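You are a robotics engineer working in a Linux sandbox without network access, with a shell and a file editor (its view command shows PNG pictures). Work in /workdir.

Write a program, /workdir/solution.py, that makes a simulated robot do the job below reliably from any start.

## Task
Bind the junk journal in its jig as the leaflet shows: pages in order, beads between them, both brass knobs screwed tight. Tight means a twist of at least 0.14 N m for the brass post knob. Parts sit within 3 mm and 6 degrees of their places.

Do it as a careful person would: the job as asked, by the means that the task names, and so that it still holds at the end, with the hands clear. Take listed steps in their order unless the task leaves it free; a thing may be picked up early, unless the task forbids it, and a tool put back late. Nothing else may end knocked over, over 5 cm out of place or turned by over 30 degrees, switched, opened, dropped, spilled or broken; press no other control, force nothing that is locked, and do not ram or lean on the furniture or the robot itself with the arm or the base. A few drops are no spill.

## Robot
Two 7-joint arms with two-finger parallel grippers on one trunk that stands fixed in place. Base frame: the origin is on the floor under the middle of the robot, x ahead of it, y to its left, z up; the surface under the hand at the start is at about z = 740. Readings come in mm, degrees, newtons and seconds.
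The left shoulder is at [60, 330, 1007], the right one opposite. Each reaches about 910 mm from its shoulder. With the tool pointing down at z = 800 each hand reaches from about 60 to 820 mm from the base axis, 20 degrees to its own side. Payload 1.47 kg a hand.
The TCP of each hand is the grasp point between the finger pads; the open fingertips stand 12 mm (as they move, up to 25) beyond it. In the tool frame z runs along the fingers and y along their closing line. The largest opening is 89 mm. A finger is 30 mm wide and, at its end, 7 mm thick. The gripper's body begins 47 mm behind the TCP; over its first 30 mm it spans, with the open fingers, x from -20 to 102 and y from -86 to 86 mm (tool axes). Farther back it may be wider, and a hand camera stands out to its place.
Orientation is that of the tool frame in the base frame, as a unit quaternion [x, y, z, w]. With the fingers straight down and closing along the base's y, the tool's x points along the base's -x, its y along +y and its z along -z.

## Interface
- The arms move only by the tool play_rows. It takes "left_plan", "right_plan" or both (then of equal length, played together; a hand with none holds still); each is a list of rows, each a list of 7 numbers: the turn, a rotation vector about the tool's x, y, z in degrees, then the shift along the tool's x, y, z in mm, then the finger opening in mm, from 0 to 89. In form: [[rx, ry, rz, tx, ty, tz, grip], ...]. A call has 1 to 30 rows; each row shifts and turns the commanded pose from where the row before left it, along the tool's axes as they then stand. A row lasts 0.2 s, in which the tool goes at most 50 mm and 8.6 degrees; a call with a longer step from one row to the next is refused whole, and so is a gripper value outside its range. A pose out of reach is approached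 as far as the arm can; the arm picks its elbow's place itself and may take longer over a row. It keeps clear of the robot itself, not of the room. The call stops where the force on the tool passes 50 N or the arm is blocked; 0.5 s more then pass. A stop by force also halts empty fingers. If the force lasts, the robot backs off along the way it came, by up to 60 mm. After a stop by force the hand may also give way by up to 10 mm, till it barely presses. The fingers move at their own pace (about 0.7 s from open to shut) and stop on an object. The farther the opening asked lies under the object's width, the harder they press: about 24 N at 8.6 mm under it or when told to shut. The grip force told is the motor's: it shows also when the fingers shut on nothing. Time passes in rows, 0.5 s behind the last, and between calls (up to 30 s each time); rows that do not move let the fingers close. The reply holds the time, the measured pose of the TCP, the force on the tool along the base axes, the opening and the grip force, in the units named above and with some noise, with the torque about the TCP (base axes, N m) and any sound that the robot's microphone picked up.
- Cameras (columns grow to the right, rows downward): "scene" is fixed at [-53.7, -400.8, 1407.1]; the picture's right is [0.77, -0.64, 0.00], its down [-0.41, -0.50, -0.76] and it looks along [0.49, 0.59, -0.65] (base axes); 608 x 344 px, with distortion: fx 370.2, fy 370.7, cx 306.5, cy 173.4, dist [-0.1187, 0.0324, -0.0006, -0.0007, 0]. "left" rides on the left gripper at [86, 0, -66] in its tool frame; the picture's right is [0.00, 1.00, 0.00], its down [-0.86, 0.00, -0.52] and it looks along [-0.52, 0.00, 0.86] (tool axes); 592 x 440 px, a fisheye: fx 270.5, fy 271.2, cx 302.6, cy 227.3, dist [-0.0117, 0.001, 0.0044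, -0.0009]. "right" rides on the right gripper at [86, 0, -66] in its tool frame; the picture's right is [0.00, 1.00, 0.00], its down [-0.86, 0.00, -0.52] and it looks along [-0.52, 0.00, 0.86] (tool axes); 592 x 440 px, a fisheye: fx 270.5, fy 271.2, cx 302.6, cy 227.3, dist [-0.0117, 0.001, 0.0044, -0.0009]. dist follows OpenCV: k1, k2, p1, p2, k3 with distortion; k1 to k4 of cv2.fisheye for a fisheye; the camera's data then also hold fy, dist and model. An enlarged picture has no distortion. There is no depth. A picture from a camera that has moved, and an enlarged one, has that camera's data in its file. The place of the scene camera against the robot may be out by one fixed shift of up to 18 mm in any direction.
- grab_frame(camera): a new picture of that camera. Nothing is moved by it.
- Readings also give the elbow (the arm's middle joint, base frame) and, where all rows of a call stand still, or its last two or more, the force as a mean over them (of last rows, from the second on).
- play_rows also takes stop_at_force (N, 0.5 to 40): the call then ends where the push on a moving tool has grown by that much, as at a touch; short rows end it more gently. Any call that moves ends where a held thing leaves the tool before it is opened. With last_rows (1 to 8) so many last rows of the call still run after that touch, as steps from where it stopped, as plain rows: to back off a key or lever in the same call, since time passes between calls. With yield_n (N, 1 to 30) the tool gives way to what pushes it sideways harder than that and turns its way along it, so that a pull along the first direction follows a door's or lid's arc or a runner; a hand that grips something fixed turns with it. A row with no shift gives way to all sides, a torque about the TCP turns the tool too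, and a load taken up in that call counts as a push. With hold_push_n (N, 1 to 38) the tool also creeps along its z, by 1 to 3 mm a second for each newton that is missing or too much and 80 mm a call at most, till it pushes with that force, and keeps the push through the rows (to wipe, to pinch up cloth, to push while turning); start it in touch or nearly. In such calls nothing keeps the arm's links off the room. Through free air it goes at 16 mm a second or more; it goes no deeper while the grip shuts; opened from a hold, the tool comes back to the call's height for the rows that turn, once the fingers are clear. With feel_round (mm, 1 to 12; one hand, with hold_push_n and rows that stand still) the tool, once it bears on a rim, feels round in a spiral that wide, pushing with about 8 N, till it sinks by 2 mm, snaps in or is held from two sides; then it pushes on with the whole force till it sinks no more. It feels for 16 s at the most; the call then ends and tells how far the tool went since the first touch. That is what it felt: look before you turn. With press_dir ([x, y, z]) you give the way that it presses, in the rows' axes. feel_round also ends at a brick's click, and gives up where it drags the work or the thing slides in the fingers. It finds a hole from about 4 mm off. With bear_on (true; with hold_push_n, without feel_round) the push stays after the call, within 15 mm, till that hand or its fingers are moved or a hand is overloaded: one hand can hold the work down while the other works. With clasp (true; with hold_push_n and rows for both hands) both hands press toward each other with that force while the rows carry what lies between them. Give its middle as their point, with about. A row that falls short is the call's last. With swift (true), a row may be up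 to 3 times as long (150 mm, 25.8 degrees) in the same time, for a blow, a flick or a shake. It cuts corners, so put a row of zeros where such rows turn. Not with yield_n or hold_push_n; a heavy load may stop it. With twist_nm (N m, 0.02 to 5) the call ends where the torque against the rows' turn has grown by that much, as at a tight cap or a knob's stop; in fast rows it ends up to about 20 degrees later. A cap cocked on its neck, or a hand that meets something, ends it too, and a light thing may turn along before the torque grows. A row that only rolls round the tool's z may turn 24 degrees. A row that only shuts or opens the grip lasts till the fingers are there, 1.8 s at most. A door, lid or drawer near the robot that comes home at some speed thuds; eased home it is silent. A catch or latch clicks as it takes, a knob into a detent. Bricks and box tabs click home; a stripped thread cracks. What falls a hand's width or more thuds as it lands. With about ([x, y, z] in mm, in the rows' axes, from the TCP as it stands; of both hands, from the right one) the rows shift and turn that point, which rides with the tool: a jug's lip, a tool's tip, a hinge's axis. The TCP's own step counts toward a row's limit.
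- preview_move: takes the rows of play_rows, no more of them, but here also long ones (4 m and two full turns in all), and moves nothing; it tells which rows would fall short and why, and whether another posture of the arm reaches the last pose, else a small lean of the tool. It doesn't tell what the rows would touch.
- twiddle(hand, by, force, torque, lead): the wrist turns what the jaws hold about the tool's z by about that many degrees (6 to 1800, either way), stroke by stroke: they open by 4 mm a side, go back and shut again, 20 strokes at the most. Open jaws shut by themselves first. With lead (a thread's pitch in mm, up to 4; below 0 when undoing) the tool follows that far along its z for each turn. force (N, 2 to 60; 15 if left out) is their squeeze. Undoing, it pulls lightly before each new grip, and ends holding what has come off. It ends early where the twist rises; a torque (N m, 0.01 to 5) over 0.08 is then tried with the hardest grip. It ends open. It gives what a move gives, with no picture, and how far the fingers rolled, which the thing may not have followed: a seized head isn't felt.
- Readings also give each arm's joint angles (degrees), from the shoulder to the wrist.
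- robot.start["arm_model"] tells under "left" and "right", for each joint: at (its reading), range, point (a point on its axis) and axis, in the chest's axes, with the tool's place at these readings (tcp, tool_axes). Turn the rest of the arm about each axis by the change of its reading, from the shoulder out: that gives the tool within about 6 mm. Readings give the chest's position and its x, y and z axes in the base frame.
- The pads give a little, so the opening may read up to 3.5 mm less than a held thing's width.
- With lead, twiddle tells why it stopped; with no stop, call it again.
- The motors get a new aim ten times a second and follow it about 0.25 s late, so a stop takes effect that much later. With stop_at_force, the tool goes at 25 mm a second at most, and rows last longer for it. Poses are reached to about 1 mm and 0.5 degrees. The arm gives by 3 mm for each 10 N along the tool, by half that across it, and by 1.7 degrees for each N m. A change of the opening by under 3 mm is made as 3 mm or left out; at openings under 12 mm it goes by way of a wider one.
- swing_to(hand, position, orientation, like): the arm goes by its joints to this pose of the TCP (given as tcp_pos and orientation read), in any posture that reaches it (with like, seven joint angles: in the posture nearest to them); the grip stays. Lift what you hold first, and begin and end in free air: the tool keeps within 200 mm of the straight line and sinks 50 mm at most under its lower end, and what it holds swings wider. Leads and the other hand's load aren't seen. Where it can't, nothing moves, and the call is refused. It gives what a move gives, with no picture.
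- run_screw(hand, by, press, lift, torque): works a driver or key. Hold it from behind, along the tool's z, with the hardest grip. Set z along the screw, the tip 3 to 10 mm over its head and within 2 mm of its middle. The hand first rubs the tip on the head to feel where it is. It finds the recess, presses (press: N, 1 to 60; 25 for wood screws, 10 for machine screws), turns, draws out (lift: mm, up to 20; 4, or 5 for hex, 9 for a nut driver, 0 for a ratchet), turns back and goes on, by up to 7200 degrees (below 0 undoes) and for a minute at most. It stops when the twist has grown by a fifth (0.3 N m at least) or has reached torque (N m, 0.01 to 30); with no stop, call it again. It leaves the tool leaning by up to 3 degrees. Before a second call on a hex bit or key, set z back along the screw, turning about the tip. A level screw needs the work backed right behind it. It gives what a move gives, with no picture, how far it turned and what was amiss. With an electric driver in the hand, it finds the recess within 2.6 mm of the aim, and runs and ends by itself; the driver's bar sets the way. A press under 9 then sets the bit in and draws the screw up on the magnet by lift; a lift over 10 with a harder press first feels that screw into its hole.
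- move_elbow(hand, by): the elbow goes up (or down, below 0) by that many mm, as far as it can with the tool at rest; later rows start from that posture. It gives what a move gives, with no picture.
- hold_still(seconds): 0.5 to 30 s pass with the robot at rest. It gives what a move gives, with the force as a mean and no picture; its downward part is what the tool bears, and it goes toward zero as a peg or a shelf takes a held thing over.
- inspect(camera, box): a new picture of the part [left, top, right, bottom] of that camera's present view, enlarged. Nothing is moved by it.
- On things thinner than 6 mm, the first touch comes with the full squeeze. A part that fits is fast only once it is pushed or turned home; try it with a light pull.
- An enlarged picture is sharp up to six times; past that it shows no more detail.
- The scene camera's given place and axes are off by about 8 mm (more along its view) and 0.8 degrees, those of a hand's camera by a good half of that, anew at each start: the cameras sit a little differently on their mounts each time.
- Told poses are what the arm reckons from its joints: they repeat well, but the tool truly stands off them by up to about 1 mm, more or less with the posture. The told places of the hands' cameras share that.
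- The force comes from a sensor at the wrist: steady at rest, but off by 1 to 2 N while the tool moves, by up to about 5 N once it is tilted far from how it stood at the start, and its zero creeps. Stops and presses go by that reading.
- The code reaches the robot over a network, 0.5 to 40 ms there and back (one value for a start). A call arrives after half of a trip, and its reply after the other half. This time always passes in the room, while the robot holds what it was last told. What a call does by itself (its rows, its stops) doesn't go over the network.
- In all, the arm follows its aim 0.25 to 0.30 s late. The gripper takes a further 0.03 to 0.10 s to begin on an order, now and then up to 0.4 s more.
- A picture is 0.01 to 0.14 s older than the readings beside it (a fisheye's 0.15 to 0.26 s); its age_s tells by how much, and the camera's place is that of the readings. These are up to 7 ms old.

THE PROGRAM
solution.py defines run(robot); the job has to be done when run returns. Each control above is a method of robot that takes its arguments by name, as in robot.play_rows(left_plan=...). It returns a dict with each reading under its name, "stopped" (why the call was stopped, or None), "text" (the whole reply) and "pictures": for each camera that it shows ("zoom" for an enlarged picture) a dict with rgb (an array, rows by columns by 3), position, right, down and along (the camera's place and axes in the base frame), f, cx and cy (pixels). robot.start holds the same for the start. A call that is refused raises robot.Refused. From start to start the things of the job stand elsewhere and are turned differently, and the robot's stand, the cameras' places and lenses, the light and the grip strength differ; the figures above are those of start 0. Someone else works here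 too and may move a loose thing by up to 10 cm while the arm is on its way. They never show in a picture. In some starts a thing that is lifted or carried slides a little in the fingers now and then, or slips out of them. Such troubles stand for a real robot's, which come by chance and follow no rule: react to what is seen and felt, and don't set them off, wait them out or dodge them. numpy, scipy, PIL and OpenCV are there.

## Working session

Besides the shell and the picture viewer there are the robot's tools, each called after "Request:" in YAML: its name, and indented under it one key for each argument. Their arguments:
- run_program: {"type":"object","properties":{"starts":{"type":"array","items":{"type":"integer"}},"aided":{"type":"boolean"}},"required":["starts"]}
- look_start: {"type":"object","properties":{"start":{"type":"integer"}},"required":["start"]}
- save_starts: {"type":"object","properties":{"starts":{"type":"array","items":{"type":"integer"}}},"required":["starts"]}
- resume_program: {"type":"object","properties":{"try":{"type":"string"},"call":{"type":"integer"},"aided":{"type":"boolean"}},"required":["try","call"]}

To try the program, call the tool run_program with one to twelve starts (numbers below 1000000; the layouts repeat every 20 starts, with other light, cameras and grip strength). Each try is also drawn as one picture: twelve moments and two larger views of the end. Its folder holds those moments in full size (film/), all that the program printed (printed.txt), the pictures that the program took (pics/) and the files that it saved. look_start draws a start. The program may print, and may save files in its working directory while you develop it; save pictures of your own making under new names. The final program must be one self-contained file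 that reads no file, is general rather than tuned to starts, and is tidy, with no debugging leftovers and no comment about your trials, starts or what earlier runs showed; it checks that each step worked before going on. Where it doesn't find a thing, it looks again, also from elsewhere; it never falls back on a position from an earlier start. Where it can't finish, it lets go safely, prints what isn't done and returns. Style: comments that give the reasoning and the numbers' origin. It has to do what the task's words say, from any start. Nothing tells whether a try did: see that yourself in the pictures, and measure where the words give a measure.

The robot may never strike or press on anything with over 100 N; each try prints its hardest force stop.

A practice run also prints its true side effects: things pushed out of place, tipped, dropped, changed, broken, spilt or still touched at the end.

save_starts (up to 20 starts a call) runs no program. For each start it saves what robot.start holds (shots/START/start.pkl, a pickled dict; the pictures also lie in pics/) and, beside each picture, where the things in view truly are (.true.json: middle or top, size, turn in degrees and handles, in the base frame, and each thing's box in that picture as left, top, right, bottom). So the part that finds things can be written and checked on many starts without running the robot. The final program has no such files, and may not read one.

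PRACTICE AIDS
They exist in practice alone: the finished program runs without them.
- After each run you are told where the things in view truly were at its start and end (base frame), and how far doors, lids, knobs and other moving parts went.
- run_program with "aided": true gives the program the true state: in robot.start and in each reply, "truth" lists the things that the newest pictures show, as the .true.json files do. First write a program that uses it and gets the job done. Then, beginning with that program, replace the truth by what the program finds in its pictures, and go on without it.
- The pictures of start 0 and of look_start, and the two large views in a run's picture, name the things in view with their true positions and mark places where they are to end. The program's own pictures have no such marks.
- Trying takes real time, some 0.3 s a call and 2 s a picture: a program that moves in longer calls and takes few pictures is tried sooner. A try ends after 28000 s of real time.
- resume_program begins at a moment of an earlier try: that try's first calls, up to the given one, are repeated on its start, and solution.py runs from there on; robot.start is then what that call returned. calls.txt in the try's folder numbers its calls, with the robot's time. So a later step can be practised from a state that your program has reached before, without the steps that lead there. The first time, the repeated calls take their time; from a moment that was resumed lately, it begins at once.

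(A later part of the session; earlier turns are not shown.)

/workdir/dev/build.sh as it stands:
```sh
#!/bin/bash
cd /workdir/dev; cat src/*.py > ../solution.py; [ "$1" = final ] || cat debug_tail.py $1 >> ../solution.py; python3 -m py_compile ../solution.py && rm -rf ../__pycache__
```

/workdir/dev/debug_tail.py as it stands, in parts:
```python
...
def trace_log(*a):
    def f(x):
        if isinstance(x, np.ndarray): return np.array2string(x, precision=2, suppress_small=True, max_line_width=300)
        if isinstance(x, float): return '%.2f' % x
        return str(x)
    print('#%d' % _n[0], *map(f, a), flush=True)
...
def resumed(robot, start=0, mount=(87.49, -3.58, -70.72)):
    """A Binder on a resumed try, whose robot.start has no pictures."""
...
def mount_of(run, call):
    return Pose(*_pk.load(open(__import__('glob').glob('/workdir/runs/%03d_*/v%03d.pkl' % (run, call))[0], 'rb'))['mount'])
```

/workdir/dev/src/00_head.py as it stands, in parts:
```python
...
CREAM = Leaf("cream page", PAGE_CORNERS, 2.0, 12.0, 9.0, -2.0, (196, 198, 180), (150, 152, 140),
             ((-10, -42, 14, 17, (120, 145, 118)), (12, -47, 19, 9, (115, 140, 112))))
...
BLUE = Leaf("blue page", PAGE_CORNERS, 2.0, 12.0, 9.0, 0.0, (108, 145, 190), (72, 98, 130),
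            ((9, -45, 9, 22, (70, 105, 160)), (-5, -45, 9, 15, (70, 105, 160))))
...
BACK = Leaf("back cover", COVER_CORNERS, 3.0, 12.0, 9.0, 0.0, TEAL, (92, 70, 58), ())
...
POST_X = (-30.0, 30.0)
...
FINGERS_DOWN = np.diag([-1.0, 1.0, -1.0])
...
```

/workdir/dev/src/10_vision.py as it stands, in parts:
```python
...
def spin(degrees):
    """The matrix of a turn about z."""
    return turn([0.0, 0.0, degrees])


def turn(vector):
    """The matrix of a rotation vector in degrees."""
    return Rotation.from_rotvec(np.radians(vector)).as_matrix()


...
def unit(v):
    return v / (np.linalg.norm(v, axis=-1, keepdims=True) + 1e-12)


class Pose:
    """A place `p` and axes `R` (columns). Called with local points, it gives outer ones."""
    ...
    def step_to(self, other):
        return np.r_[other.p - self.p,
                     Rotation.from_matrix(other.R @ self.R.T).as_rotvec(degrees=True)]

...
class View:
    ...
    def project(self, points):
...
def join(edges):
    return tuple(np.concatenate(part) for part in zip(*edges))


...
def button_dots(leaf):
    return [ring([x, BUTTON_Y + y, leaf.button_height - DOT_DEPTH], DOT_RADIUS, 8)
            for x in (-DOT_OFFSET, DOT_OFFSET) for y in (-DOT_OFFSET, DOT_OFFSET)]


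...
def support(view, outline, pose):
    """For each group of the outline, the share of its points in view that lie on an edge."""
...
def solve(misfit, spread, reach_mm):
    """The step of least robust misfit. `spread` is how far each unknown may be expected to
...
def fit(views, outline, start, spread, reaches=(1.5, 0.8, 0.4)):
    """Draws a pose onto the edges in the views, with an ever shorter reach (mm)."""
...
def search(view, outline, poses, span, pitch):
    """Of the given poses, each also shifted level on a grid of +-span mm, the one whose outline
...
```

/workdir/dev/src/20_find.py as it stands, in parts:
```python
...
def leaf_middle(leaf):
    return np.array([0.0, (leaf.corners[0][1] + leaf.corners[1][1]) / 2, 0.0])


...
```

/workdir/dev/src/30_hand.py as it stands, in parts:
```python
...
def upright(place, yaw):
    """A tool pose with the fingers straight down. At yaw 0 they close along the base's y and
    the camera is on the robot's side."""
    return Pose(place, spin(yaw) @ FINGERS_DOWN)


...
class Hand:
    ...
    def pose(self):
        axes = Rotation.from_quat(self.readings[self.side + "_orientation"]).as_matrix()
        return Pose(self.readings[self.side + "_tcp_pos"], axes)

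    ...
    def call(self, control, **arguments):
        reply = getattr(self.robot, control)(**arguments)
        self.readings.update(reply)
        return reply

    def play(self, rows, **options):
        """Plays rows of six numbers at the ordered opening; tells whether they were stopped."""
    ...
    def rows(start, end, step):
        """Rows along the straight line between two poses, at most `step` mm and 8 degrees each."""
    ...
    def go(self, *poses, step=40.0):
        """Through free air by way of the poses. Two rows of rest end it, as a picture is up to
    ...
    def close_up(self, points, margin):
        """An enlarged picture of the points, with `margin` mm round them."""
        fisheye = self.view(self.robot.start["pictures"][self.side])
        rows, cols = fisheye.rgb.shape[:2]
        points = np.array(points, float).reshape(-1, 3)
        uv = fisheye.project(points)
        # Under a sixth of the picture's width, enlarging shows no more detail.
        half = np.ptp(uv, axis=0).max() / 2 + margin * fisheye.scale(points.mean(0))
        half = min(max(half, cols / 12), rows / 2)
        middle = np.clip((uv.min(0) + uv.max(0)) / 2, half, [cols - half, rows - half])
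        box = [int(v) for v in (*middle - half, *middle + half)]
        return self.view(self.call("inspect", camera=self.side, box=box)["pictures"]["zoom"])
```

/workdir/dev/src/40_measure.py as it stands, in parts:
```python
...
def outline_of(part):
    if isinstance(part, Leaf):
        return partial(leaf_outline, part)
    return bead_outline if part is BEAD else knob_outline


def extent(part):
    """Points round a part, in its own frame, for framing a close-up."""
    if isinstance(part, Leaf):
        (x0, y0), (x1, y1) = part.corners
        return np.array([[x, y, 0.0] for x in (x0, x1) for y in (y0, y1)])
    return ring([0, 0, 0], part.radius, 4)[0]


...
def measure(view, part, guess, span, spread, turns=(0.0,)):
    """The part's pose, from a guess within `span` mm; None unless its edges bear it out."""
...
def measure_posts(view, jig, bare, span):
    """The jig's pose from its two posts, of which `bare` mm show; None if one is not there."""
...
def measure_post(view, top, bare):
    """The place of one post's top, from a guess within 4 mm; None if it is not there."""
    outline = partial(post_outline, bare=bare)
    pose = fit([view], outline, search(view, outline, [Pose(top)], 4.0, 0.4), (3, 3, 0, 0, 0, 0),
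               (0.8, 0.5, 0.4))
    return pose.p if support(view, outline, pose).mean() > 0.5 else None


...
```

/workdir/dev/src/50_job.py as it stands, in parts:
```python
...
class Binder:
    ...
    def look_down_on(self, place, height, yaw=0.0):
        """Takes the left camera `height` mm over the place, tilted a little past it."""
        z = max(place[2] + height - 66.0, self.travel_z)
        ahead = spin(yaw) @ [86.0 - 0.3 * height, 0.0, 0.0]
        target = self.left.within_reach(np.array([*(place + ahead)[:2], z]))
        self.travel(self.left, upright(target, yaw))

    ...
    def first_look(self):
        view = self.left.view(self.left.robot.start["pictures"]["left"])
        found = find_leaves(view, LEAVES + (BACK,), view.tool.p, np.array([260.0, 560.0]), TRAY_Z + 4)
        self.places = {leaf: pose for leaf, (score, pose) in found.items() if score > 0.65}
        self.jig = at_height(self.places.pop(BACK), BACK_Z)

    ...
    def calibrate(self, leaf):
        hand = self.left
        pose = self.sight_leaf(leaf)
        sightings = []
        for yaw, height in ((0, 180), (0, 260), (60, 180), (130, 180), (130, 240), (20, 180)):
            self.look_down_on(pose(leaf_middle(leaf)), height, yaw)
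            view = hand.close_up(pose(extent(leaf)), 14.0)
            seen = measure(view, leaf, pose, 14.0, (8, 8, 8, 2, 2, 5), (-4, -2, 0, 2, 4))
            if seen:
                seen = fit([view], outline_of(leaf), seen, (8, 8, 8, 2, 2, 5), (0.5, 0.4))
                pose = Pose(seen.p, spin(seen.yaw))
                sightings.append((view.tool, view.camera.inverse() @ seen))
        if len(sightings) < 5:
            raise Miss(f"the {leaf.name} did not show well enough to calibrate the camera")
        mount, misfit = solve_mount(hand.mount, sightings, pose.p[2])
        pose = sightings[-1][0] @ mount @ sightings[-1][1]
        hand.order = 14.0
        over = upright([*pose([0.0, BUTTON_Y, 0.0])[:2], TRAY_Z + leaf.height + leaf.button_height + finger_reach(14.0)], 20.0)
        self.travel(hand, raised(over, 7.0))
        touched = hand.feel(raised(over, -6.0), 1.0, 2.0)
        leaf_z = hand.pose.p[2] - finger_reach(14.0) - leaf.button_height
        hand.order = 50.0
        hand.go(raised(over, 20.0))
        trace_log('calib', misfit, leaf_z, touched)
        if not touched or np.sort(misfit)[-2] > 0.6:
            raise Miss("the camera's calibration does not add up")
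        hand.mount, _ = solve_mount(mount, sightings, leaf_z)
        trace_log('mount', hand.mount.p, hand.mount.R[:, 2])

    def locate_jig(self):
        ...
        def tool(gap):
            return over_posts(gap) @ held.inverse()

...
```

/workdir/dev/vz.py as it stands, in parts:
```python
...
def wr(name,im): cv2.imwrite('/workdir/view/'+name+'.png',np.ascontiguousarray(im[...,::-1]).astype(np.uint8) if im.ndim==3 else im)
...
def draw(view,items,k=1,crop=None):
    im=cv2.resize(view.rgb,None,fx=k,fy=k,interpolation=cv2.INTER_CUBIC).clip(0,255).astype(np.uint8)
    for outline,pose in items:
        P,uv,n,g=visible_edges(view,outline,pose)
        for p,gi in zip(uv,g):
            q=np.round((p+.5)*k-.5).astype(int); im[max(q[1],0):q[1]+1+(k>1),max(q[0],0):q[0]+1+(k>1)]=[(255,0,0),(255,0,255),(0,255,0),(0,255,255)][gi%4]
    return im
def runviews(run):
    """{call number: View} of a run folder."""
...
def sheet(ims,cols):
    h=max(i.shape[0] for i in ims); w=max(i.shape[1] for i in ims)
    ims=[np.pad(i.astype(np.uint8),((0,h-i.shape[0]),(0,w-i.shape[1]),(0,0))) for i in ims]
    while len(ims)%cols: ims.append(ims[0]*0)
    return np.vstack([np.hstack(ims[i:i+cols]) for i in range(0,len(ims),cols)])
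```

```bash
cd /workdir/dev; python3 - <<'EOF'
from vz import *
V=runviews('17'); v=V[64]
jig=Pose([425.22+.17,271.87+.09,758],spin(-.51))
j2=measure_posts(v,jig,9,3.0); print(j2.p,j2.yaw,support(v,partial(posts_outline,bare=9),j2))
a=draw(v,[(partial(posts_outline,bare=9),j2),(outline_of(CREAM),v.tool@Pose([0.05,91.69,25.84],FINGERS_DOWN))],2)
wr('a',a)
EOF
```

```text
[425.1  270.14 758.  ] 0.20595058441459785 [0.94 0.85 1.   1.  ]
```

View /workdir/view/a.png

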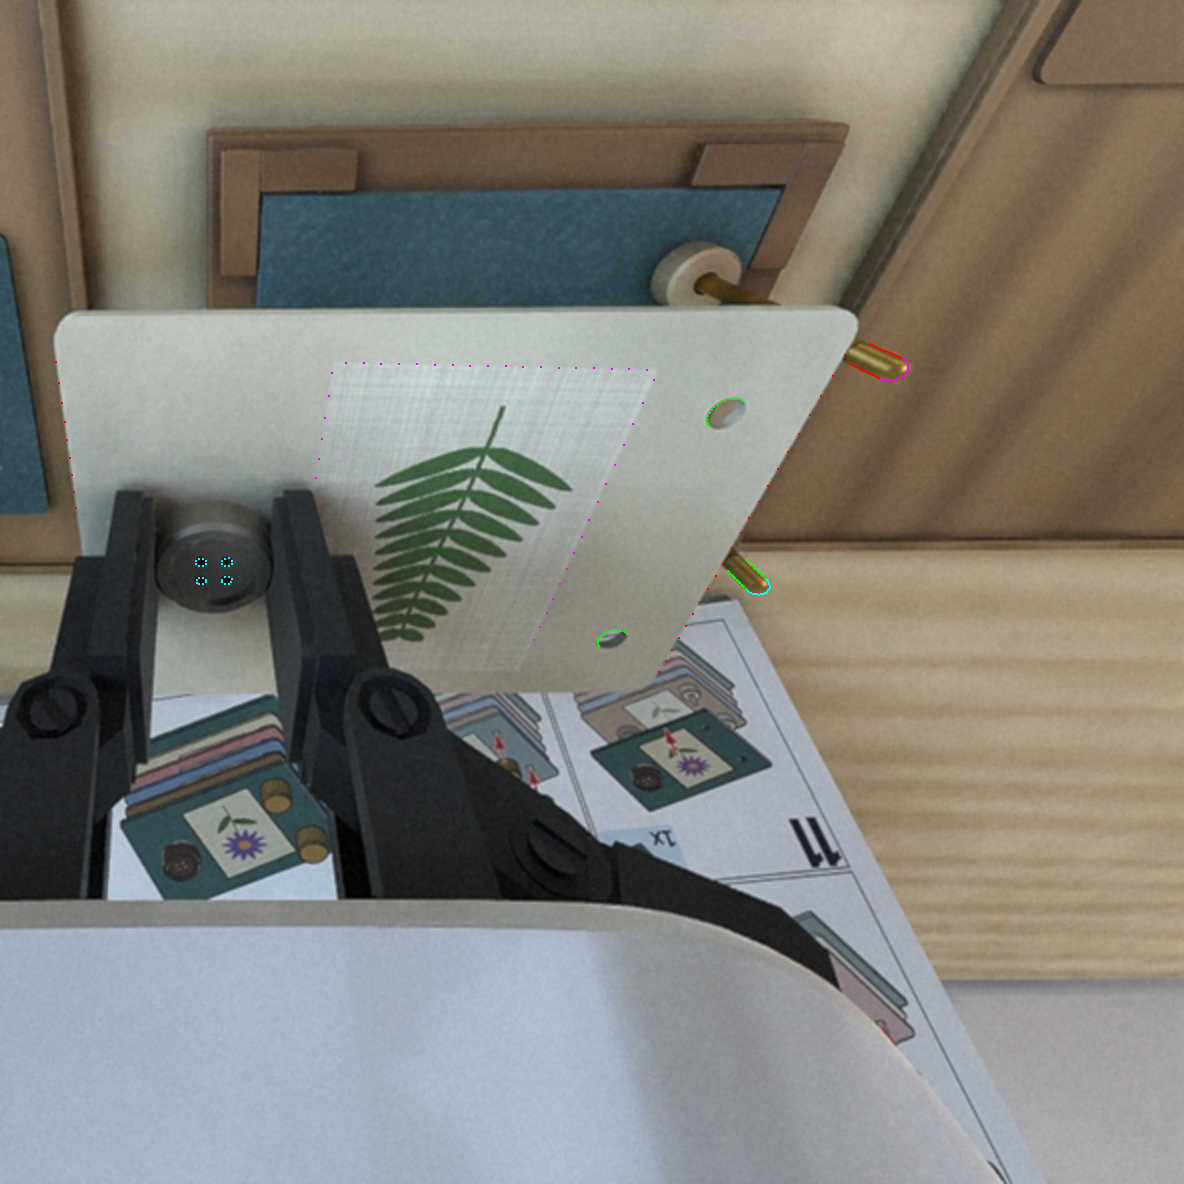

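```bash
cd /workdir/dev; python3 - <<'EOF'
from vz import *
V=runviews('17')
jig=Pose([425.3,271.87,758],spin(-.51))
# rays to each post top
rays={0:[],1:[]}
for n,posts,bare in ((21,(0,1),25),(30,(0,),15),(47,(1,),15),(64,(0,1),9)):
    v=V[n]
    for i in posts:
        t=measure_post(v,jig([POST_X[i],0,65]),bare)
        d=unit(t-v.camera.p); rays[i].append((v.camera.p,d)); print(n,i,t,d)
for i in rays:
    A=sum(np.eye(3)-np.outer(d,d) for c,d in rays[i]); b=sum((np.eye(3)-np.outer(d,d))@c for c,d in rays[i]); p=np.linalg.solve(A,b)
    print(i,p,[np.round((np.eye(3)-np.outer(d,d))@(p-c),2) for c,d in rays[i]])
v=V[64]; print(v.lens)
g=v.tool@Pose([0.05,91.69,25.84],FINGERS_DOWN)
s=measure(v,CREAM,g,4,(3,3,2,2,2,3)); print(s.p,g.step_to(s),support(v,outline_of(CREAM),s), v.tool.tilt, s.tilt)
EOF
```

```text
21 0 [394.8  271.25 823.  ] [ 0.17  0.37 -0.91]
21 1 [455.15 271.63 823.  ] [ 0.52  0.32 -0.79]
30 0 [394.99 271.8  823.  ] [ 0.54  0.03 -0.84]
47 1 [455.39 271.69 823.  ] [ 0.54  0.02 -0.84]
64 0 [395.14 270.06 823.  ] [ 0.31  0.74 -0.59]
64 1 [455.05 270.17 823.  ] [ 0.55  0.65 -0.52]
0 [395.48 271.71 821.86] [array([ 0.45, -0.03,  0.07]), array([-0.18, -0.12, -0.12]), array([-0.28,  0.15,  0.05])]
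1 [456.16 271.85 821.76] [array([ 0.2 , -0.28,  0.02]), array([-0.01,  0.13, -0.  ]), array([-0.19,  0.15, -0.01])]
{'position': array([338.9, 135.1, 928.9]), 'right': array([ 0.01,  1.  , -0.  ]), 'down': array([ 0.86, -0.01,  0.52]), 'along': array([ 0.52, -0.01, -0.86]), 'f': 311.9, 'cx': 96.6, 'cy': 212.7, 'age_s': 0.189}
[425.62 225.94 836.57] [ 0.    0.   -0.01  0.04  0.09 -0.02] [1.   1.   0.82 1.  ] 0.16205480319468002 0.21377509324273802
```

```bash
cd /workdir/dev; cat > x_a.py <<'EOF'

def run(robot):
    b = resumed(robot); h = b.left
    h.mount = mount_of(17, 21)
    h.order = 89.0
    jig = Pose([425.3, 271.87, 758], spin(-.51))
    top = jig([-30, 0, 65])
    for dx, dy, dz in ((20, 0, 50), (20, -70, 50), (20, -137, 40), (20, 70, 50), (20, 137, 40), (90, 0, 50), (-60, 0, 50), (60, 0, 110), (20, -137, 100), (20, 137, 100)):
        h.go(upright(top + [dx, dy, dz], 0))
        h.close_up([top, top - [0, 0, 12]], 6.0)
        h.close_up([jig([30, 0, 65]), jig([30, 0, 53])], 6.0)
        h.close_up([jig([0, -92, 9])], 16.0)
    # side view
    R = turn([0, -40, 0]) @ FINGERS_DOWN
    h.go(Pose(top + [-20, 0, 60], R)); h.go(Pose(top + [-45, 0, 30], R))
    h.close_up([top, top - [0, 0, 12]], 6.0)
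EOF
./build.sh x_a.py
```

```text
(no output)
```

Request:
resume_program:
  try: "017_start0"
  call: 21

```text
start 0: the program ran to its end; ended at 58 s after 43 calls; force stops 0; side effects: none; picture: runs/018_start0/film.png
truly, at the start (base frame, mm): spacer bead middle [272.0, 62.0, 750.0], turned -90.0 degrees; spacer bead middle [275.0, 23.0, 750.0], turned 11.0 degrees; cream journal page middle [428.0, 418.0, 751.0], turned -90.0 degrees; spacer bead middle [271.0, -42.0, 750.0], turned -90.0 degrees; spacer bead middle [271.0, -94.0, 750.0], turned -90.0 degrees; pink journal page middle [301.0, 568.0, 751.0], turned -90.0 degrees; spacer bead middle [284.0, -161.0, 750.0], turned 76.0 degrees; spacer bead middle [324.0, 61.0, 750.0], turned -90.0 degrees; blue journal page middle [429.0, 568.0, 751.0], turned -90.0 degrees; spacer bead middle [340.0, 3.0, 750.0], turned 151.0 degrees; spacer bead middle [323.0, -43.0, 750.0], turned -90.0 degrees; brown journal page middle [300.0, 418.0, 751.0], turned -90.0 degrees; spacer bead middle [323.0, -95.0, 750.0], turned -90.0 degrees; spacer bead middle [322.0, -147.0, 750.0], turned -90.0 degrees; front cover middle [436.0, 6.0, 753.0], turned -90.0 degrees; brass post knob middle [406.0, -119.0, 752.0], turned 90.0 degrees
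truly, at the end (base frame, mm): spacer bead middle [272.0, 62.0, 750.0], turned -90.0 degrees; spacer bead middle [275.0, 23.0, 750.0], turned 11.0 degrees; cream journal page middle [428.0, 418.0, 751.0], turned -90.0 degrees; spacer bead middle [271.0, -42.0, 750.0], turned -90.0 degrees; spacer bead middle [271.0, -94.0, 750.0], turned -90.0 degrees; pink journal page middle [301.0, 568.0, 751.0], turned -90.0 degrees; spacer bead middle [284.0, -161.0, 750.0], turned 76.0 degrees; spacer bead middle [324.0, 61.0, 750.0], turned -90.0 degrees; blue journal page middle [429.0, 568.0, 751.0], turned -90.0 degrees; spacer bead middle [340.0, 3.0, 750.0], turned 151.0 degrees; spacer bead middle [323.0, -43.0, 750.0], turned -90.0 degrees; brown journal page middle [300.0, 418.0, 751.0], turned -90.0 degrees; spacer bead middle [323.0, -95.0, 750.0], turned -90.0 degrees; spacer bead middle [322.0, -147.0, 750.0], turned -90.0 degrees; front cover middle [436.0, 6.0, 753.0], turned -90.0 degrees; brass post knob middle [406.0, -119.0, 752.0], turned 90.0 degrees
```

```bash
cd /workdir/dev; python3 - <<'EOF'
from vz import *
V=runviews('18'); N=sorted(V)
jig=Pose([425.3,271.87,758],spin(-.51))
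def tri(rays):
    A=sum(np.eye(3)-np.outer(d,d) for c,d in rays); b=sum((np.eye(3)-np.outer(d,d))@c for c,d in rays); p=np.linalg.solve(A,b)
    print('  =>',p)
    for c,d in rays: q=c+d*(p[2]-c[2])/d[2]; print('     ',d,q-p)
for k in range(3):
    rays=[]
    for n in N[k:30:3]:
        v=V[n]
        if k<2: t=measure_post(v,jig([POST_X[k],0,64.5]),12)
        else:
            ol=lambda eye:[join(button_dots(BACK))]
            p=fit([v],ol,search(v,ol,[jig],2.0,.2),(3,3,0,0,0,0),(.5,.4,.3)); t=p([0,-92,7.8]) if support(v,ol,p)[0]>.6 else None
        if t is not None: rays.append((v.camera.p,unit(t-v.camera.p)))
    tri(rays)
wr('a',sheet([V[n].rgb for n in (N[0],N[6],N[12],N[15],N[18],N[-1])],3))
EOF
```

```text
  => [394.86 271.74 823.09]
      [ 0.49  0.02 -0.87] [0.31 0.18 0.  ]
      [ 0.44  0.47 -0.77] [0.52 0.35 0.  ]
      [ 0.35  0.73 -0.58] [ 0.35 -0.33  0.  ]
      [ 0.43 -0.44 -0.79] [-0.26 -0.13  0.  ]
      [ 0.36 -0.72 -0.6 ] [-1.29  0.51  0.  ]
      [-0.03  0.03 -1.  ] [0.08 0.07 0.  ]
      [ 0.77  0.01 -0.63] [-0.26 -0.42  0.  ]
      [ 0.15  0.02 -0.99] [0.46 0.57 0.  ]
      [ 0.3   0.61 -0.74] [0.96 0.48 0.  ]
      [ 0.29 -0.59 -0.75] [-1.05 -0.07  0.  ]
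  => [454.84 271.18 822.46]
      [ 0.73  0.01 -0.69] [0.81 0.32 0.  ]
      [ 0.66  0.38 -0.65] [-3.15 -1.65  0.  ]
      [ 0.58  0.64 -0.51] [0.72 0.52 0.  ]
      [ 0.59 -0.62 -0.52] [-0.91  0.03  0.  ]
      [ 0.43  0.02 -0.9 ] [0.6  0.48 0.  ]
      [ 0.86  0.01 -0.5 ] [ 0.39 -0.37  0.  ]
      [ 0.44  0.01 -0.9 ] [0.79 0.65 0.  ]
      [ 0.5   0.55 -0.67] [1.14 0.78 0.  ]
      [ 0.5  -0.54 -0.68] [-0.7  -0.27  0.  ]
  => [424.12 179.72 765.43]
      [ 0.44 -0.4  -0.8 ] [0.14 0.18 0.  ]
      [ 0.48 -0.1  -0.87] [0.5  0.21 0.  ]
      [ 0.48  0.24 -0.84] [ 0.72 -0.1   0.  ]
      [ 0.37 -0.62 -0.69] [-0.42  0.17  0.  ]
      [ 0.32 -0.76 -0.57] [-1.43  0.63  0.  ]
      [ 0.13 -0.44 -0.89] [0.25 0.08 0.  ]
      [ 0.66 -0.34 -0.67] [-0.02 -0.56  0.  ]
      [ 0.22 -0.34 -0.91] [0.27 0.33 0.  ]
      [ 0.39  0.19 -0.9 ] [1.04 0.21 0.  ]
      [ 0.28 -0.67 -0.68] [-1.01  0.03  0.  ]
```

View /workdir/view/a.png

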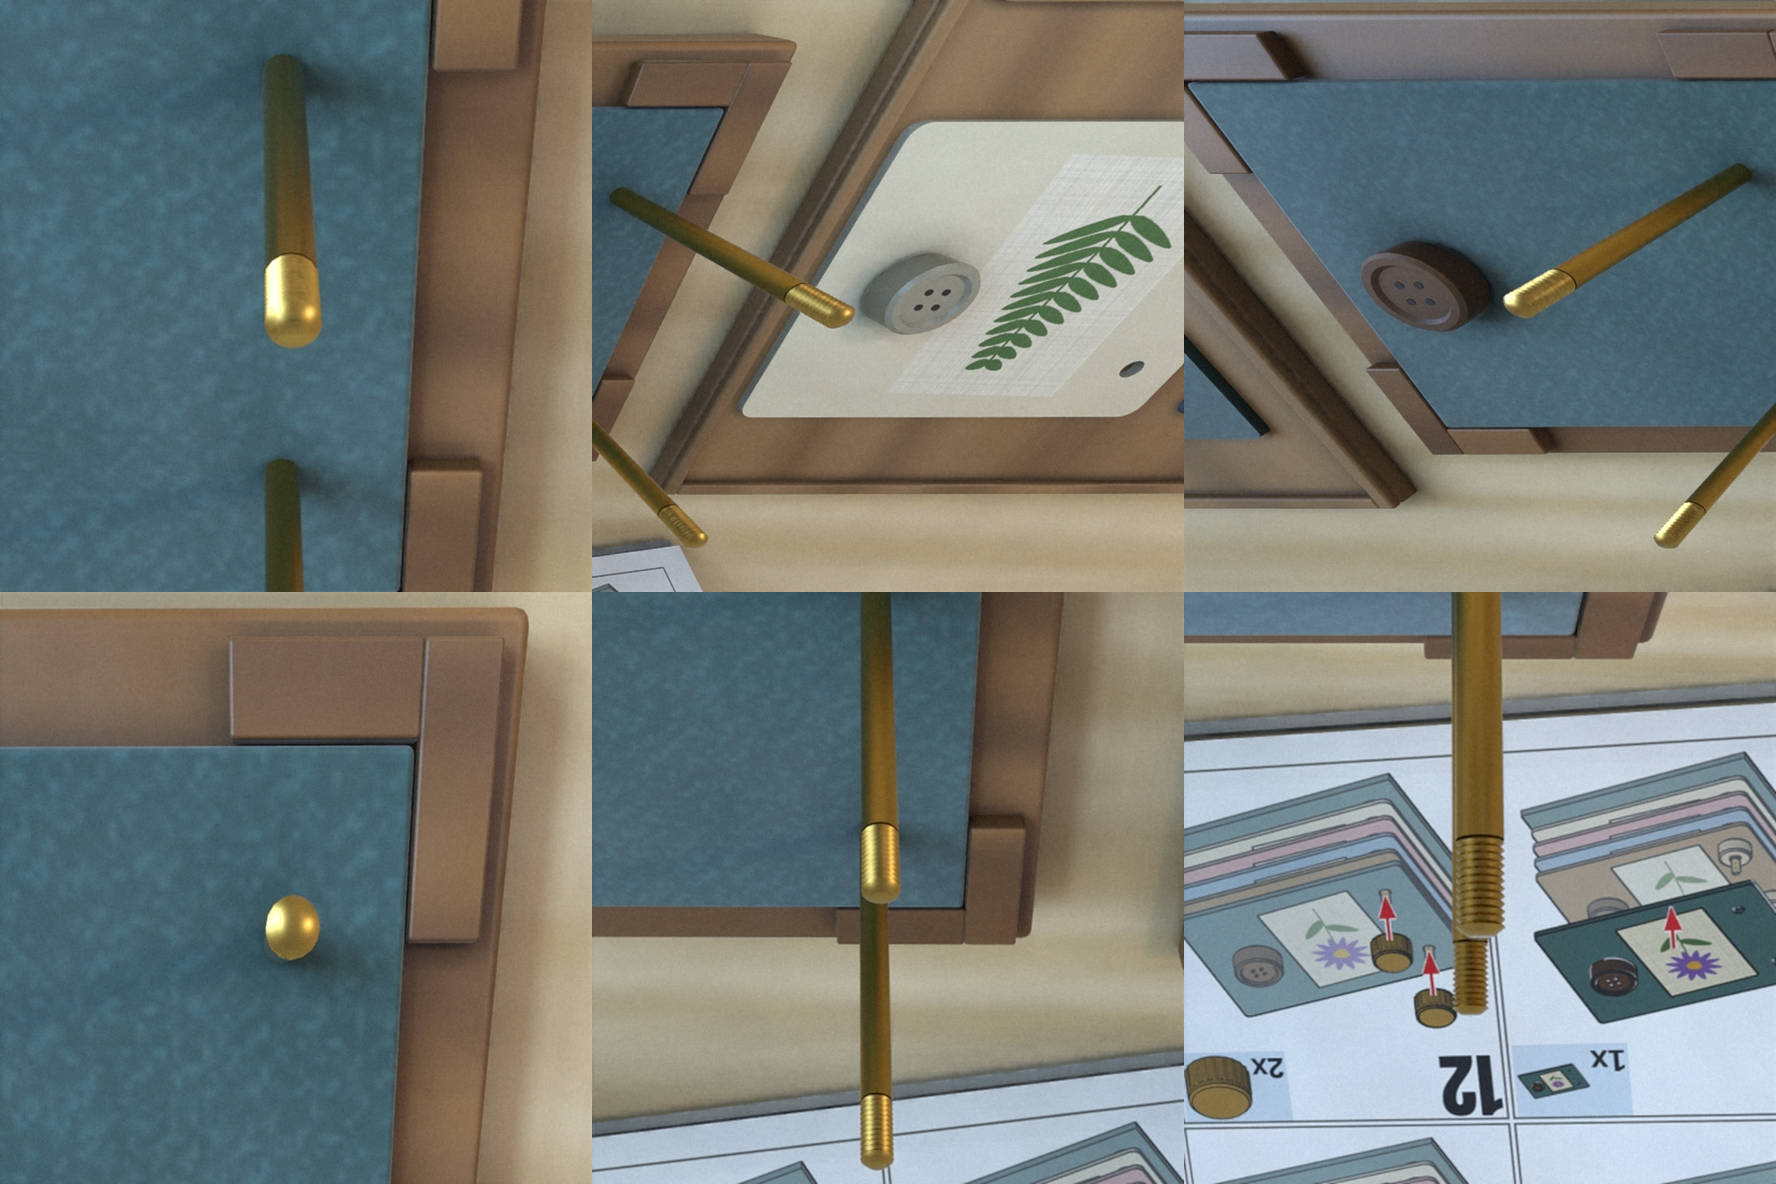

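```bash
cd /workdir/dev; cat > x_a.py <<'EOF'

def run(robot):
    b = resumed(robot); h = b.left
    h.mount = mount_of(17, 21)
    jig = Pose([425.3, 271.87, 758], spin(-.51))
    top = jig([-30, 0, 65])
    for dx, dy, dz in ((20, 0, 50), (80, 0, 50), (30, -137, 40)):
        h.go(upright(top + [dx, dy, dz], 0))
        for k in (0, 1):
            t = jig([POST_X[k], 0, 65])
            v = h.close_up([t, t - [0, 0, 12]], 6.0)
            trace_log(k, measure_post(v, t, 12))
    v = h.close_up([*jig(extent(BACK)), *jig([[-30, 0, 65], [30, 0, 65]])], 5.0)
    for k in (0, 1): trace_log(k, measure_post(v, jig([POST_X[k], 0, 65]), 9))
EOF
./build.sh x_a.py
```

```text
(no output)
```

Request:
resume_program:
  try: "017_start0"
  call: 55

```text
start 0: the program ran to its end; ended at 93 s after 10 calls; force stops 0; side effects: none; picture: runs/019_start0/film.png
truly, at the start (base frame, mm): spacer bead middle [272.0, 62.0, 750.0], turned -90.0 degrees; spacer bead middle [275.0, 23.0, 750.0], turned 11.0 degrees; cream journal page middle [428.0, 418.0, 751.0], turned -90.0 degrees; spacer bead middle [271.0, -42.0, 750.0], turned -90.0 degrees; spacer bead middle [271.0, -94.0, 750.0], turned -90.0 degrees; pink journal page middle [301.0, 568.0, 751.0], turned -90.0 degrees; spacer bead middle [284.0, -161.0, 750.0], turned 76.0 degrees; spacer bead middle [324.0, 61.0, 750.0], turned -90.0 degrees; blue journal page middle [429.0, 568.0, 751.0], turned -90.0 degrees; spacer bead middle [340.0, 3.0, 750.0], turned 151.0 degrees; spacer bead middle [323.0, -43.0, 750.0], turned -90.0 degrees; brown journal page middle [300.0, 418.0, 751.0], turned -90.0 degrees; spacer bead middle [323.0, -95.0, 750.0], turned -90.0 degrees; spacer bead middle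 [322.0, -147.0, 750.0], turned -90.0 degrees; front cover middle [436.0, 6.0, 753.0], turned -90.0 degrees; brass post knob middle [406.0, -119.0, 752.0], turned 90.0 degrees
truly, at the end (base frame, mm): spacer bead middle [396.0, 273.0, 762.0], turned -91.0 degrees; spacer bead middle [455.0, 272.0, 762.0], turned 11.0 degrees; cream journal page middle [428.0, 418.0, 751.0], turned -90.0 degrees; spacer bead middle [271.0, -42.0, 750.0], turned -90.0 degrees; spacer bead middle [271.0, -94.0, 750.0], turned -90.0 degrees; pink journal page middle [301.0, 568.0, 751.0], turned -90.0 degrees; spacer bead middle [284.0, -161.0, 750.0], turned 76.0 degrees; spacer bead middle [324.0, 61.0, 750.0], turned -90.0 degrees; blue journal page middle [429.0, 568.0, 751.0], turned -90.0 degrees; spacer bead middle [340.0, 3.0, 750.0], turned 151.0 degrees; spacer bead middle [323.0, -43.0, 750.0], turned -90.0 degrees; brown journal page middle [300.0, 418.0, 751.0], turned -90.0 degrees; spacer bead middle [323.0, -95.0, 750.0], turned -90.0 degrees; spacer bead middle [322.0, -147.0, 750.0], turned -90.0 degrees; front cover middle [436.0, 6.0, 753.0], turned -90.0 degrees; brass post knob middle [406.0, -119.0, 752.0], turned 90.0 degrees
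#2 0 [395.97 272.14 823.  ]
#3 1 [455.59 271.56 823.  ]
#5 0 [395.77 272.64 823.  ]
#6 1 [455.81 272.02 823.  ]
#8 0 [395.96 271.64 823.  ]
#9 1 [455.64 271.04 823.  ]
#10 0 [395.71 271.49 823.  ]
#10 1 [455.4  270.91 823.  ]
```

```bash
cd /workdir/dev; python3 - <<'EOF'
from vz import *
V=runviews('17'); v=V[64]; W=runviews('19'); w=W[10]
jig=Pose([425.75,272,758],spin(-.55))
ol=[(partial(posts_outline,bare=9),jig),(jig_outline,jig),(bead_outline,jig@Pose([-30,0,9]))]
a=draw(v,ol,5); b=draw(w,ol,5)
def crop(v,im,P,h=200):
    u=(v.project(np.array([P]))[0]*5).astype(int); return im[max(u[1]-h,0):u[1]+h,max(u[0]-h,0):u[0]+h]
wr('a',sheet([crop(x,im,jig(P)) for x,im in ((v,a),(w,b)) for P in ([-30,0,62],[30,0,62],[-40,0,5],[-52,-110,0])],4))
print(v.tool.p,w.tool.p,v.lens['position'],w.lens['position'],v.lens['f'],w.lens['f'])
EOF
```

```text
[424.8 134.3 862.6] [425.3 134.6 862.7] [338.9 135.1 928.9] [339.8 134.2 929.7] 311.9 460.6
```

View /workdir/view/a.png

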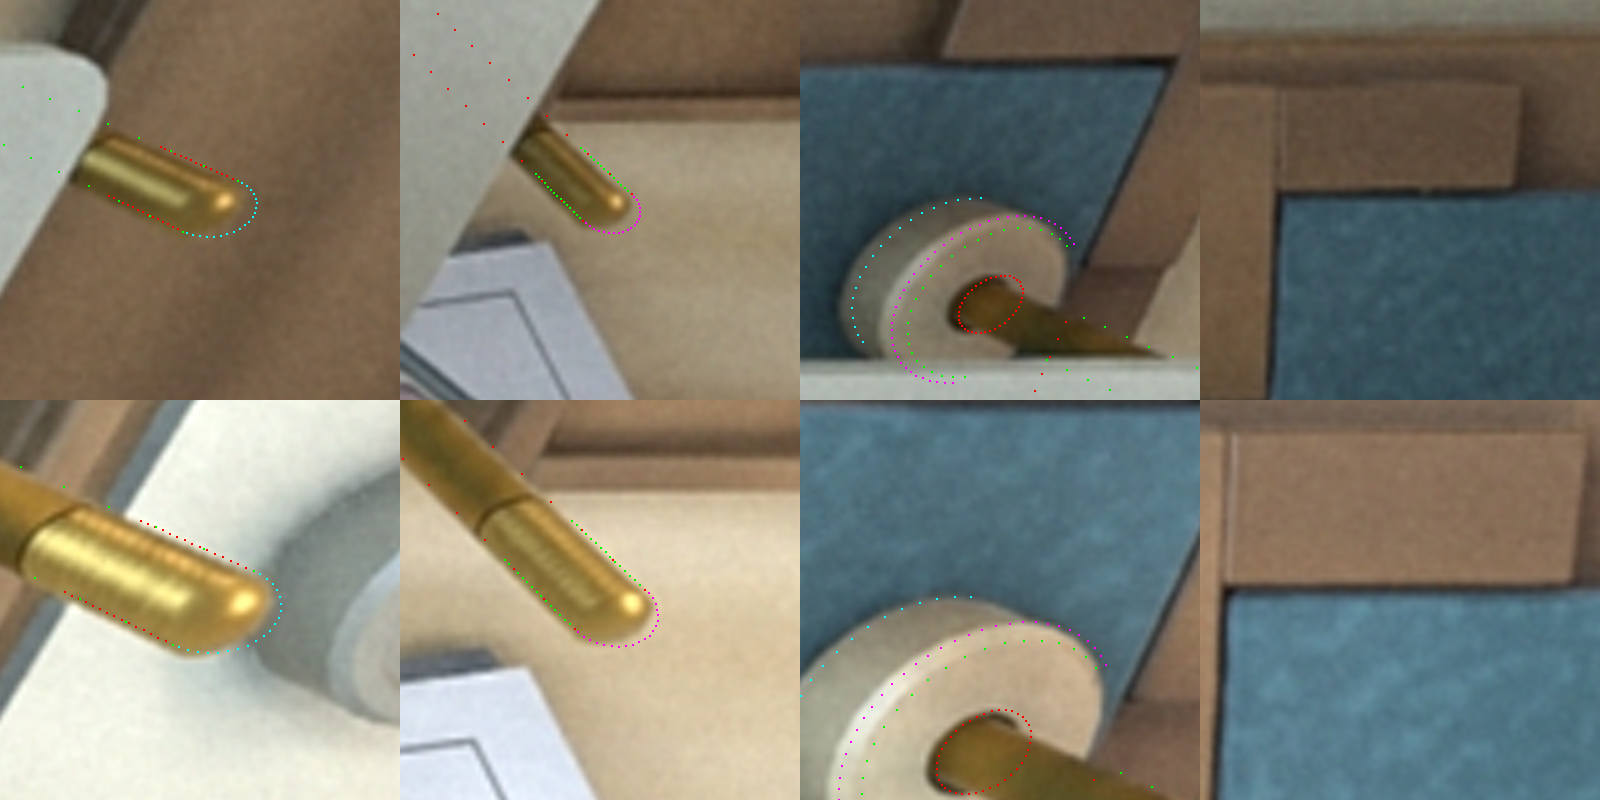

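```bash
cd /workdir/dev; cat > x_a.py <<'EOF'

def run(robot):
    b = resumed(robot); h = b.left
    h.order = 15.0
    h.mount = mount_of(17, 21)
    jig = Pose([425.3, 271.87, 758], spin(-.51))
    def look():
        tops = jig([[-30, 0, 65], [30, 0, 65]])
        v = h.close_up([*tops, *(tops - [0, 0, 9])], 5.0)
        trace_log(h.pose.p, h.readings['left_orientation'], h.readings['left_joint angles'], [np.round(measure_post(v, t - [0, .7, 0], 9)[:2], 2).tolist() for t in tops])
    look(); look()
    h.call('hold_still', seconds=1.0); look()
    p = h.aim
    for d in ([0, -10, 0], [0, 10, 0], [10, 0, 0], [-10, 0, 0], [0, 0, 10], [0, -150, 0], [0, 150, 0], [-150, -150, 0]):
        h.go(Pose(p.p + d, p.R)); h.go(p); look()
    for by in (-40, -40, 80):
        h.call('move_elbow', hand='left', by=by); h.call('hold_still', seconds=1.0); look()
EOF
./build.sh x_a.py
```

```text
(no output)
```

Request:
resume_program:
  try: "017_start0"
  call: 63

```text
start 0: the program ran to its end; ended at 134 s after 37 calls; force stops 0; side effects: jj cream is still touched; picture: runs/020_start0/film.png
truly, at the start (base frame, mm): spacer bead middle [272.0, 62.0, 750.0], turned -90.0 degrees; spacer bead middle [275.0, 23.0, 750.0], turned 11.0 degrees; cream journal page middle [428.0, 418.0, 751.0], turned -90.0 degrees; spacer bead middle [271.0, -42.0, 750.0], turned -90.0 degrees; spacer bead middle [271.0, -94.0, 750.0], turned -90.0 degrees; pink journal page middle [301.0, 568.0, 751.0], turned -90.0 degrees; spacer bead middle [284.0, -161.0, 750.0], turned 76.0 degrees; spacer bead middle [324.0, 61.0, 750.0], turned -90.0 degrees; blue journal page middle [429.0, 568.0, 751.0], turned -90.0 degrees; spacer bead middle [340.0, 3.0, 750.0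], turned 151.0 degrees; spacer bead middle [323.0, -43.0, 750.0], turned -90.0 degrees; brown journal page middle [300.0, 418.0, 751.0], turned -90.0 degrees; spacer bead middle [323.0, -95.0, 750.0], turned -90.0 degrees; spacer bead middle [322.0, -147.0, 750.0], turned -90.0 degrees; front cover middle [436.0, 6.0, 753.0], turned -90.0 degrees; brass post knob middle [406.0, -119.0, 752.0], turned 90.0 degrees
truly, at the end (base frame, mm): spacer bead middle [396.0, 273.0, 762.0], turned -91.0 degrees; spacer bead middle [455.0, 272.0, 762.0], turned 11.0 degrees; cream journal page middle [425.0, 175.0, 840.0], turned -90.0 degrees; spacer bead middle [271.0, -42.0, 750.0], turned -90.0 degrees; spacer bead middle [271.0, -94.0, 750.0], turned -90.0 degrees; pink journal page middle [301.0, 568.0, 751.0], turned -90.0 degrees; spacer bead middle [284.0, -161.0, 750.0], turned 76.0 degrees; spacer bead middle [324.0, 61.0, 750.0], turned -90.0 degrees; blue journal page middle [429.0, 568.0, 751.0], turned -90.0 degrees; spacer bead middle [340.0, 3.0, 750.0], turned 151.0 degrees; spacer bead middle [323.0, -43.0, 750.0], turned -90.0 degrees; brown journal page middle [300.0, 418.0, 751.0], turned -90.0 degrees; spacer bead middle [323.0, -95.0, 750.0], turned -90.0 degrees; spacer bead middle [322.0, -147.0, 750.0], turned -90.0 degrees; front cover middle [436.0, 6.0, 753.0], turned -90.0 degrees; brass post knob middle [406.0, -119.0, 752.0], turned 90.0 degrees
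#1 [424.7 134.6 862.4] [0.005, 1.0, -0.001, -0.001] [117.0, -28.6, -86.0, 135.4, -36.6, 53.0, -125.0] [[395.09, 270.11], [455.06, 270.54]]
#2 [424.7 134.6 862.4] [0.005, 1.0, -0.001, -0.001] [117.0, -28.6, -86.0, 135.4, -36.6, 53.0, -125.0] [[395.58, 271.17], [455.29, 270.87]]
#4 [424.8 134.7 862.5] [0.005, 1.0, 0.0, -0.001] [117.0, -28.6, -86.0, 135.4, -36.6, 53.0, -125.0] [[395.69, 271.6], [455.56, 271.34]]
#7 [424.8 134.8 862.8] [0.005, 1.0, 0.0, -0.001] [117.0, -28.5, -86.0, 135.4, -36.5, 53.0, -125.0] [[396.09, 272.24], [455.89, 271.47]]
#10 [425.2 134.9 862.6] [0.005, 1.0, 0.0, -0.001] [116.9, -28.5, -86.0, 135.4, -36.5, 52.9, -125.1] [[395.89, 271.43], [455.8, 271.11]]
#13 [424.2 134.8 862.5] [0.005, 1.0, 0.0, -0.001] [116.8, -28.4, -85.9, 135.6, -36.5, 52.9, -125.1] [[396.06, 272.06], [455.9, 271.32]]
#16 [424.6 134.8 862.1] [0.005, 1.0, -0.003, -0.002] [116.6, -28.6, -85.9, 135.7, -36.3, 52.6, -125.3] [[396.1, 271.53], [456.02, 271.2]]
#19 [424.6 134.6 862.3] [0.005, 1.0, -0.003, -0.002] [116.7, -28.5, -86.0, 135.6, -36.2, 52.6, -125.4] [[395.78, 271.49], [455.73, 271.19]]
#22 [425.1 134.3 862.7] [0.004, 1.0, -0.002, 0.0] [116.6, -27.3, -86.0, 135.6, -35.2, 52.1, -126.0] [[395.73, 271.09], [455.65, 270.89]]
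#25 [425.2 134.  862.5] [0.004, 1.0, -0.001, -0.002] [116.8, -26.3, -86.2, 135.5, -34.0, 51.8, -126.8] [[395.69, 271.21], [455.43, 270.88]]
#28 [425.4 134.7 862.4] [0.004, 1.0, 0.0, -0.002] [116.7, -26.3, -86.2, 135.5, -34.1, 51.8, -126.8] [[395.59, 271.2], [455.39, 270.99]]
#31 [425.2 134.6 862.4] [0.004, 1.0, -0.001, -0.002] [119.4, -41.7, -85.4, 133.8, -48.9, 61.5, -116.2] [[395.62, 271.04], [455.34, 270.81]]
#34 [425.5 135.1 862.4] [0.004, 1.0, 0.0, -0.002] [120.9, -51.2, -84.0, 132.8, -56.2, 68.6, -111.4] [[395.58, 270.95], [455.71, 271.36]]
#37 [425.5 135.1 862.5] [0.004, 1.0, -0.001, -0.002] [116.8, -27.0, -86.1, 135.5, -34.8, 52.1, -126.3] [[395.78, 271.31], [455.57, 271.08]]
```

```bash
cd /workdir/dev; python3 - <<'EOF'
p='src/30_hand.py'; s=open(p).read()
s=s.replace('''        """An enlarged picture of the points, with `margin` mm round them."""
''','''        """An enlarged picture of the points, with `margin` mm round them. After a long move the
        arm creeps on by a millimetre for about a second, and pictures lag the readings."""
        self.call("hold_still", seconds=1.0)
''')
open(p,'w').write(s)
p='src/50_job.py'; s=open(p).read()
s=s.replace('''        for yaw, height in ((0, 180), (0, 260), (60, 180), (130, 180), (130, 240), (20, 180)):
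            self.look_down_on(pose(leaf_middle(leaf)), height, yaw)''','''        for yaw, height, aside in ((0, 180, 0), (0, 180, 110), (0, 260, 0), (0, 180, -110), (65, 180, 0), (130, 180, 60), (130, 220, -60), (0, 170, 0)):
            self.look_down_on(pose(leaf_middle(leaf)) + spin(yaw) @ [0, aside, 0], height, yaw)''')
s=s.replace("trace_log('mount', hand.mount.p, hand.mount.R[:, 2])","trace_log('mount', hand.mount.p, hand.mount.R[:, 0]*57.3, hand.mount.R[:, 2]*57.3)")
open(p,'w').write(s)
EOF
cat > x_a.py <<'EOF'

def run(robot):
    b = Binder(robot); h = b.left
    b.first_look(); b.calibrate(BLUE); b.locate_jig()
    h.order = 89.0
    jig = b.jig
    top = jig([-30, 0, 65])
    for dx, dy, dz in ((20, 0, 50), (20, -70, 50), (20, -137, 40), (20, 70, 50), (20, 137, 40), (90, 0, 50), (-60, 0, 50), (60, 0, 110), (20, -137, 100), (20, 137, 100)):
        h.go(upright(top + [dx, dy, dz], 0))
        h.close_up([top, top - [0, 0, 12]], 6.0)
        h.close_up([jig([30, 0, 65]), jig([30, 0, 53])], 6.0)
        h.close_up([jig([0, -92, 9])], 16.0)
EOF
./build.sh x_a.py
```

```text
(no output)
```

Request:
run_program:
  starts: [0]

```text
start 0: the program crashed; ended at 16 s after 8 calls; force stops 0; side effects: none; picture: runs/021_start0/film.png
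truly, at the start (base frame, mm): spacer bead middle [272.0, 62.0, 750.0], turned -90.0 degrees; spacer bead middle [275.0, 23.0, 750.0], turned 11.0 degrees; cream journal page middle [428.0, 418.0, 751.0], turned -90.0 degrees; spacer bead middle [271.0, -42.0, 750.0], turned -90.0 degrees; spacer bead middle [271.0, -94.0, 750.0], turned -90.0 degrees; pink journal page middle [301.0, 568.0, 751.0], turned -90.0 degrees; spacer bead middle [284.0, -161.0, 750.0], turned 76.0 degrees; spacer bead middle [324.0, 61.0, 750.0], turned -90.0 degrees; blue journal page middle [429.0, 568.0, 751.0], turned -90.0 degrees; spacer bead middle [340.0, 3.0, 750.0], turned 151.0 degrees; spacer bead middle [323.0, -43.0, 750.0], turned -90.0 degrees; brown journal page middle [300.0, 418.0, 751.0], turned -90.0 degrees; spacer bead middle [323.0, -95.0, 750.0], turned -90.0 degrees; spacer bead middle [322.0, -147.0, 750.0], turned -90.0 degrees; front cover middle [436.0, 6.0, 753.0], turned -90.0 degrees; brass post knob middle [406.0, -119.0, 752.0], turned 90.0 degrees
truly, at the end (base frame, mm): spacer bead middle [272.0, 62.0, 750.0], turned -90.0 degrees; spacer bead middle [275.0, 23.0, 750.0], turned 11.0 degrees; cream journal page middle [428.0, 418.0, 751.0], turned -90.0 degrees; spacer bead middle [271.0, -42.0, 750.0], turned -90.0 degrees; spacer bead middle [271.0, -94.0, 750.0], turned -90.0 degrees; pink journal page middle [301.0, 568.0, 751.0], turned -90.0 degrees; spacer bead middle [284.0, -161.0, 750.0], turned 76.0 degrees; spacer bead middle [324.0, 61.0, 750.0], turned -90.0 degrees; blue journal page middle [429.0, 568.0, 751.0], turned -90.0 degrees; spacer bead middle [340.0, 3.0, 750.0], turned 151.0 degrees; spacer bead middle [323.0, -43.0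, 750.0], turned -90.0 degrees; brown journal page middle [300.0, 418.0, 751.0], turned -90.0 degrees; spacer bead middle [323.0, -95.0, 750.0], turned -90.0 degrees; spacer bead middle [322.0, -147.0, 750.0], turned -90.0 degrees; front cover middle [436.0, 6.0, 753.0], turned -90.0 degrees; brass post knob middle [406.0, -119.0, 752.0], turned 90.0 degrees
#2 sight blue page 0.90 [425.8 623.9 748. ] -0.00
Traceback (most recent call last):
  File "solution.py", line 1053, in run
    b.first_look(); b.calibrate(BLUE); b.locate_jig()
                    ~~~~~~~~~~~^^^^^^
  File "solution.py", line 851, in calibrate
    self.look_down_on(pose(leaf_middle(leaf)) + spin(yaw) @ [0, aside, 0], height, yaw)
    ~~~~~~~~~~~~~~~~~^^^^^^^^^^^^^^^^^^^^^^^^^^^^^^^^^^^^^^^^^^^^^^^^^^^^^^^^^^^^^^^^^^
  File "solution.py", line 824, in look_down_on
    self.travel(self.left, upright(target, yaw))
    ~~~~~~~~~~~^^^^^^^^^^^^^^^^^^^^^^^^^^^^^^^^^
  File "solution.py", line 817, in travel
    hand.go(*way, target, step=step)
    ~~~~~~~^^^^^^^^^^^^^^^^^^^^^^^^^
  File "solution.py", line 676, in go
    raise Miss(f"the {self.side} hand did not get to {np.round(poses[-1].p)}")
<run_path>.Miss: the left hand did not get to [461. 681. 864.]
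```

```bash
cd /workdir/dev; cat > x_a.py <<'EOF'

def run(robot):
    b = Binder(robot); h = b.left
    for j in robot.start['arm_model']['left'].items(): print(j)
    for x, y, z in ((300, 560, 775), (300, 640, 775), (450, 620, 775), (586, 620, 775), (461, 681, 864), (586, 420, 775), (300, 300, 775), (610, 300, 785), (240, 100, 775), (240, -290, 775), (470, -200, 775)):
        t = upright([x, y, z + 100], 0)
        h.play(h.rows(h.aim, t, 40) + [[0] * 6] * 2)
        R = h.readings
        print((x, y, z), h.pose.p, round(h.pose.yaw, 1), round(h.pose.tilt, 1), R['left_joint angles'], R.get("left joints allow a turn about the tool's z of"), R['left_elbow'], R['stopped'])
        if np.linalg.norm(h.pose.step_to(t)) > 3: print(R['text'])
EOF
./build.sh x_a.py
```

```text
(no output)
```

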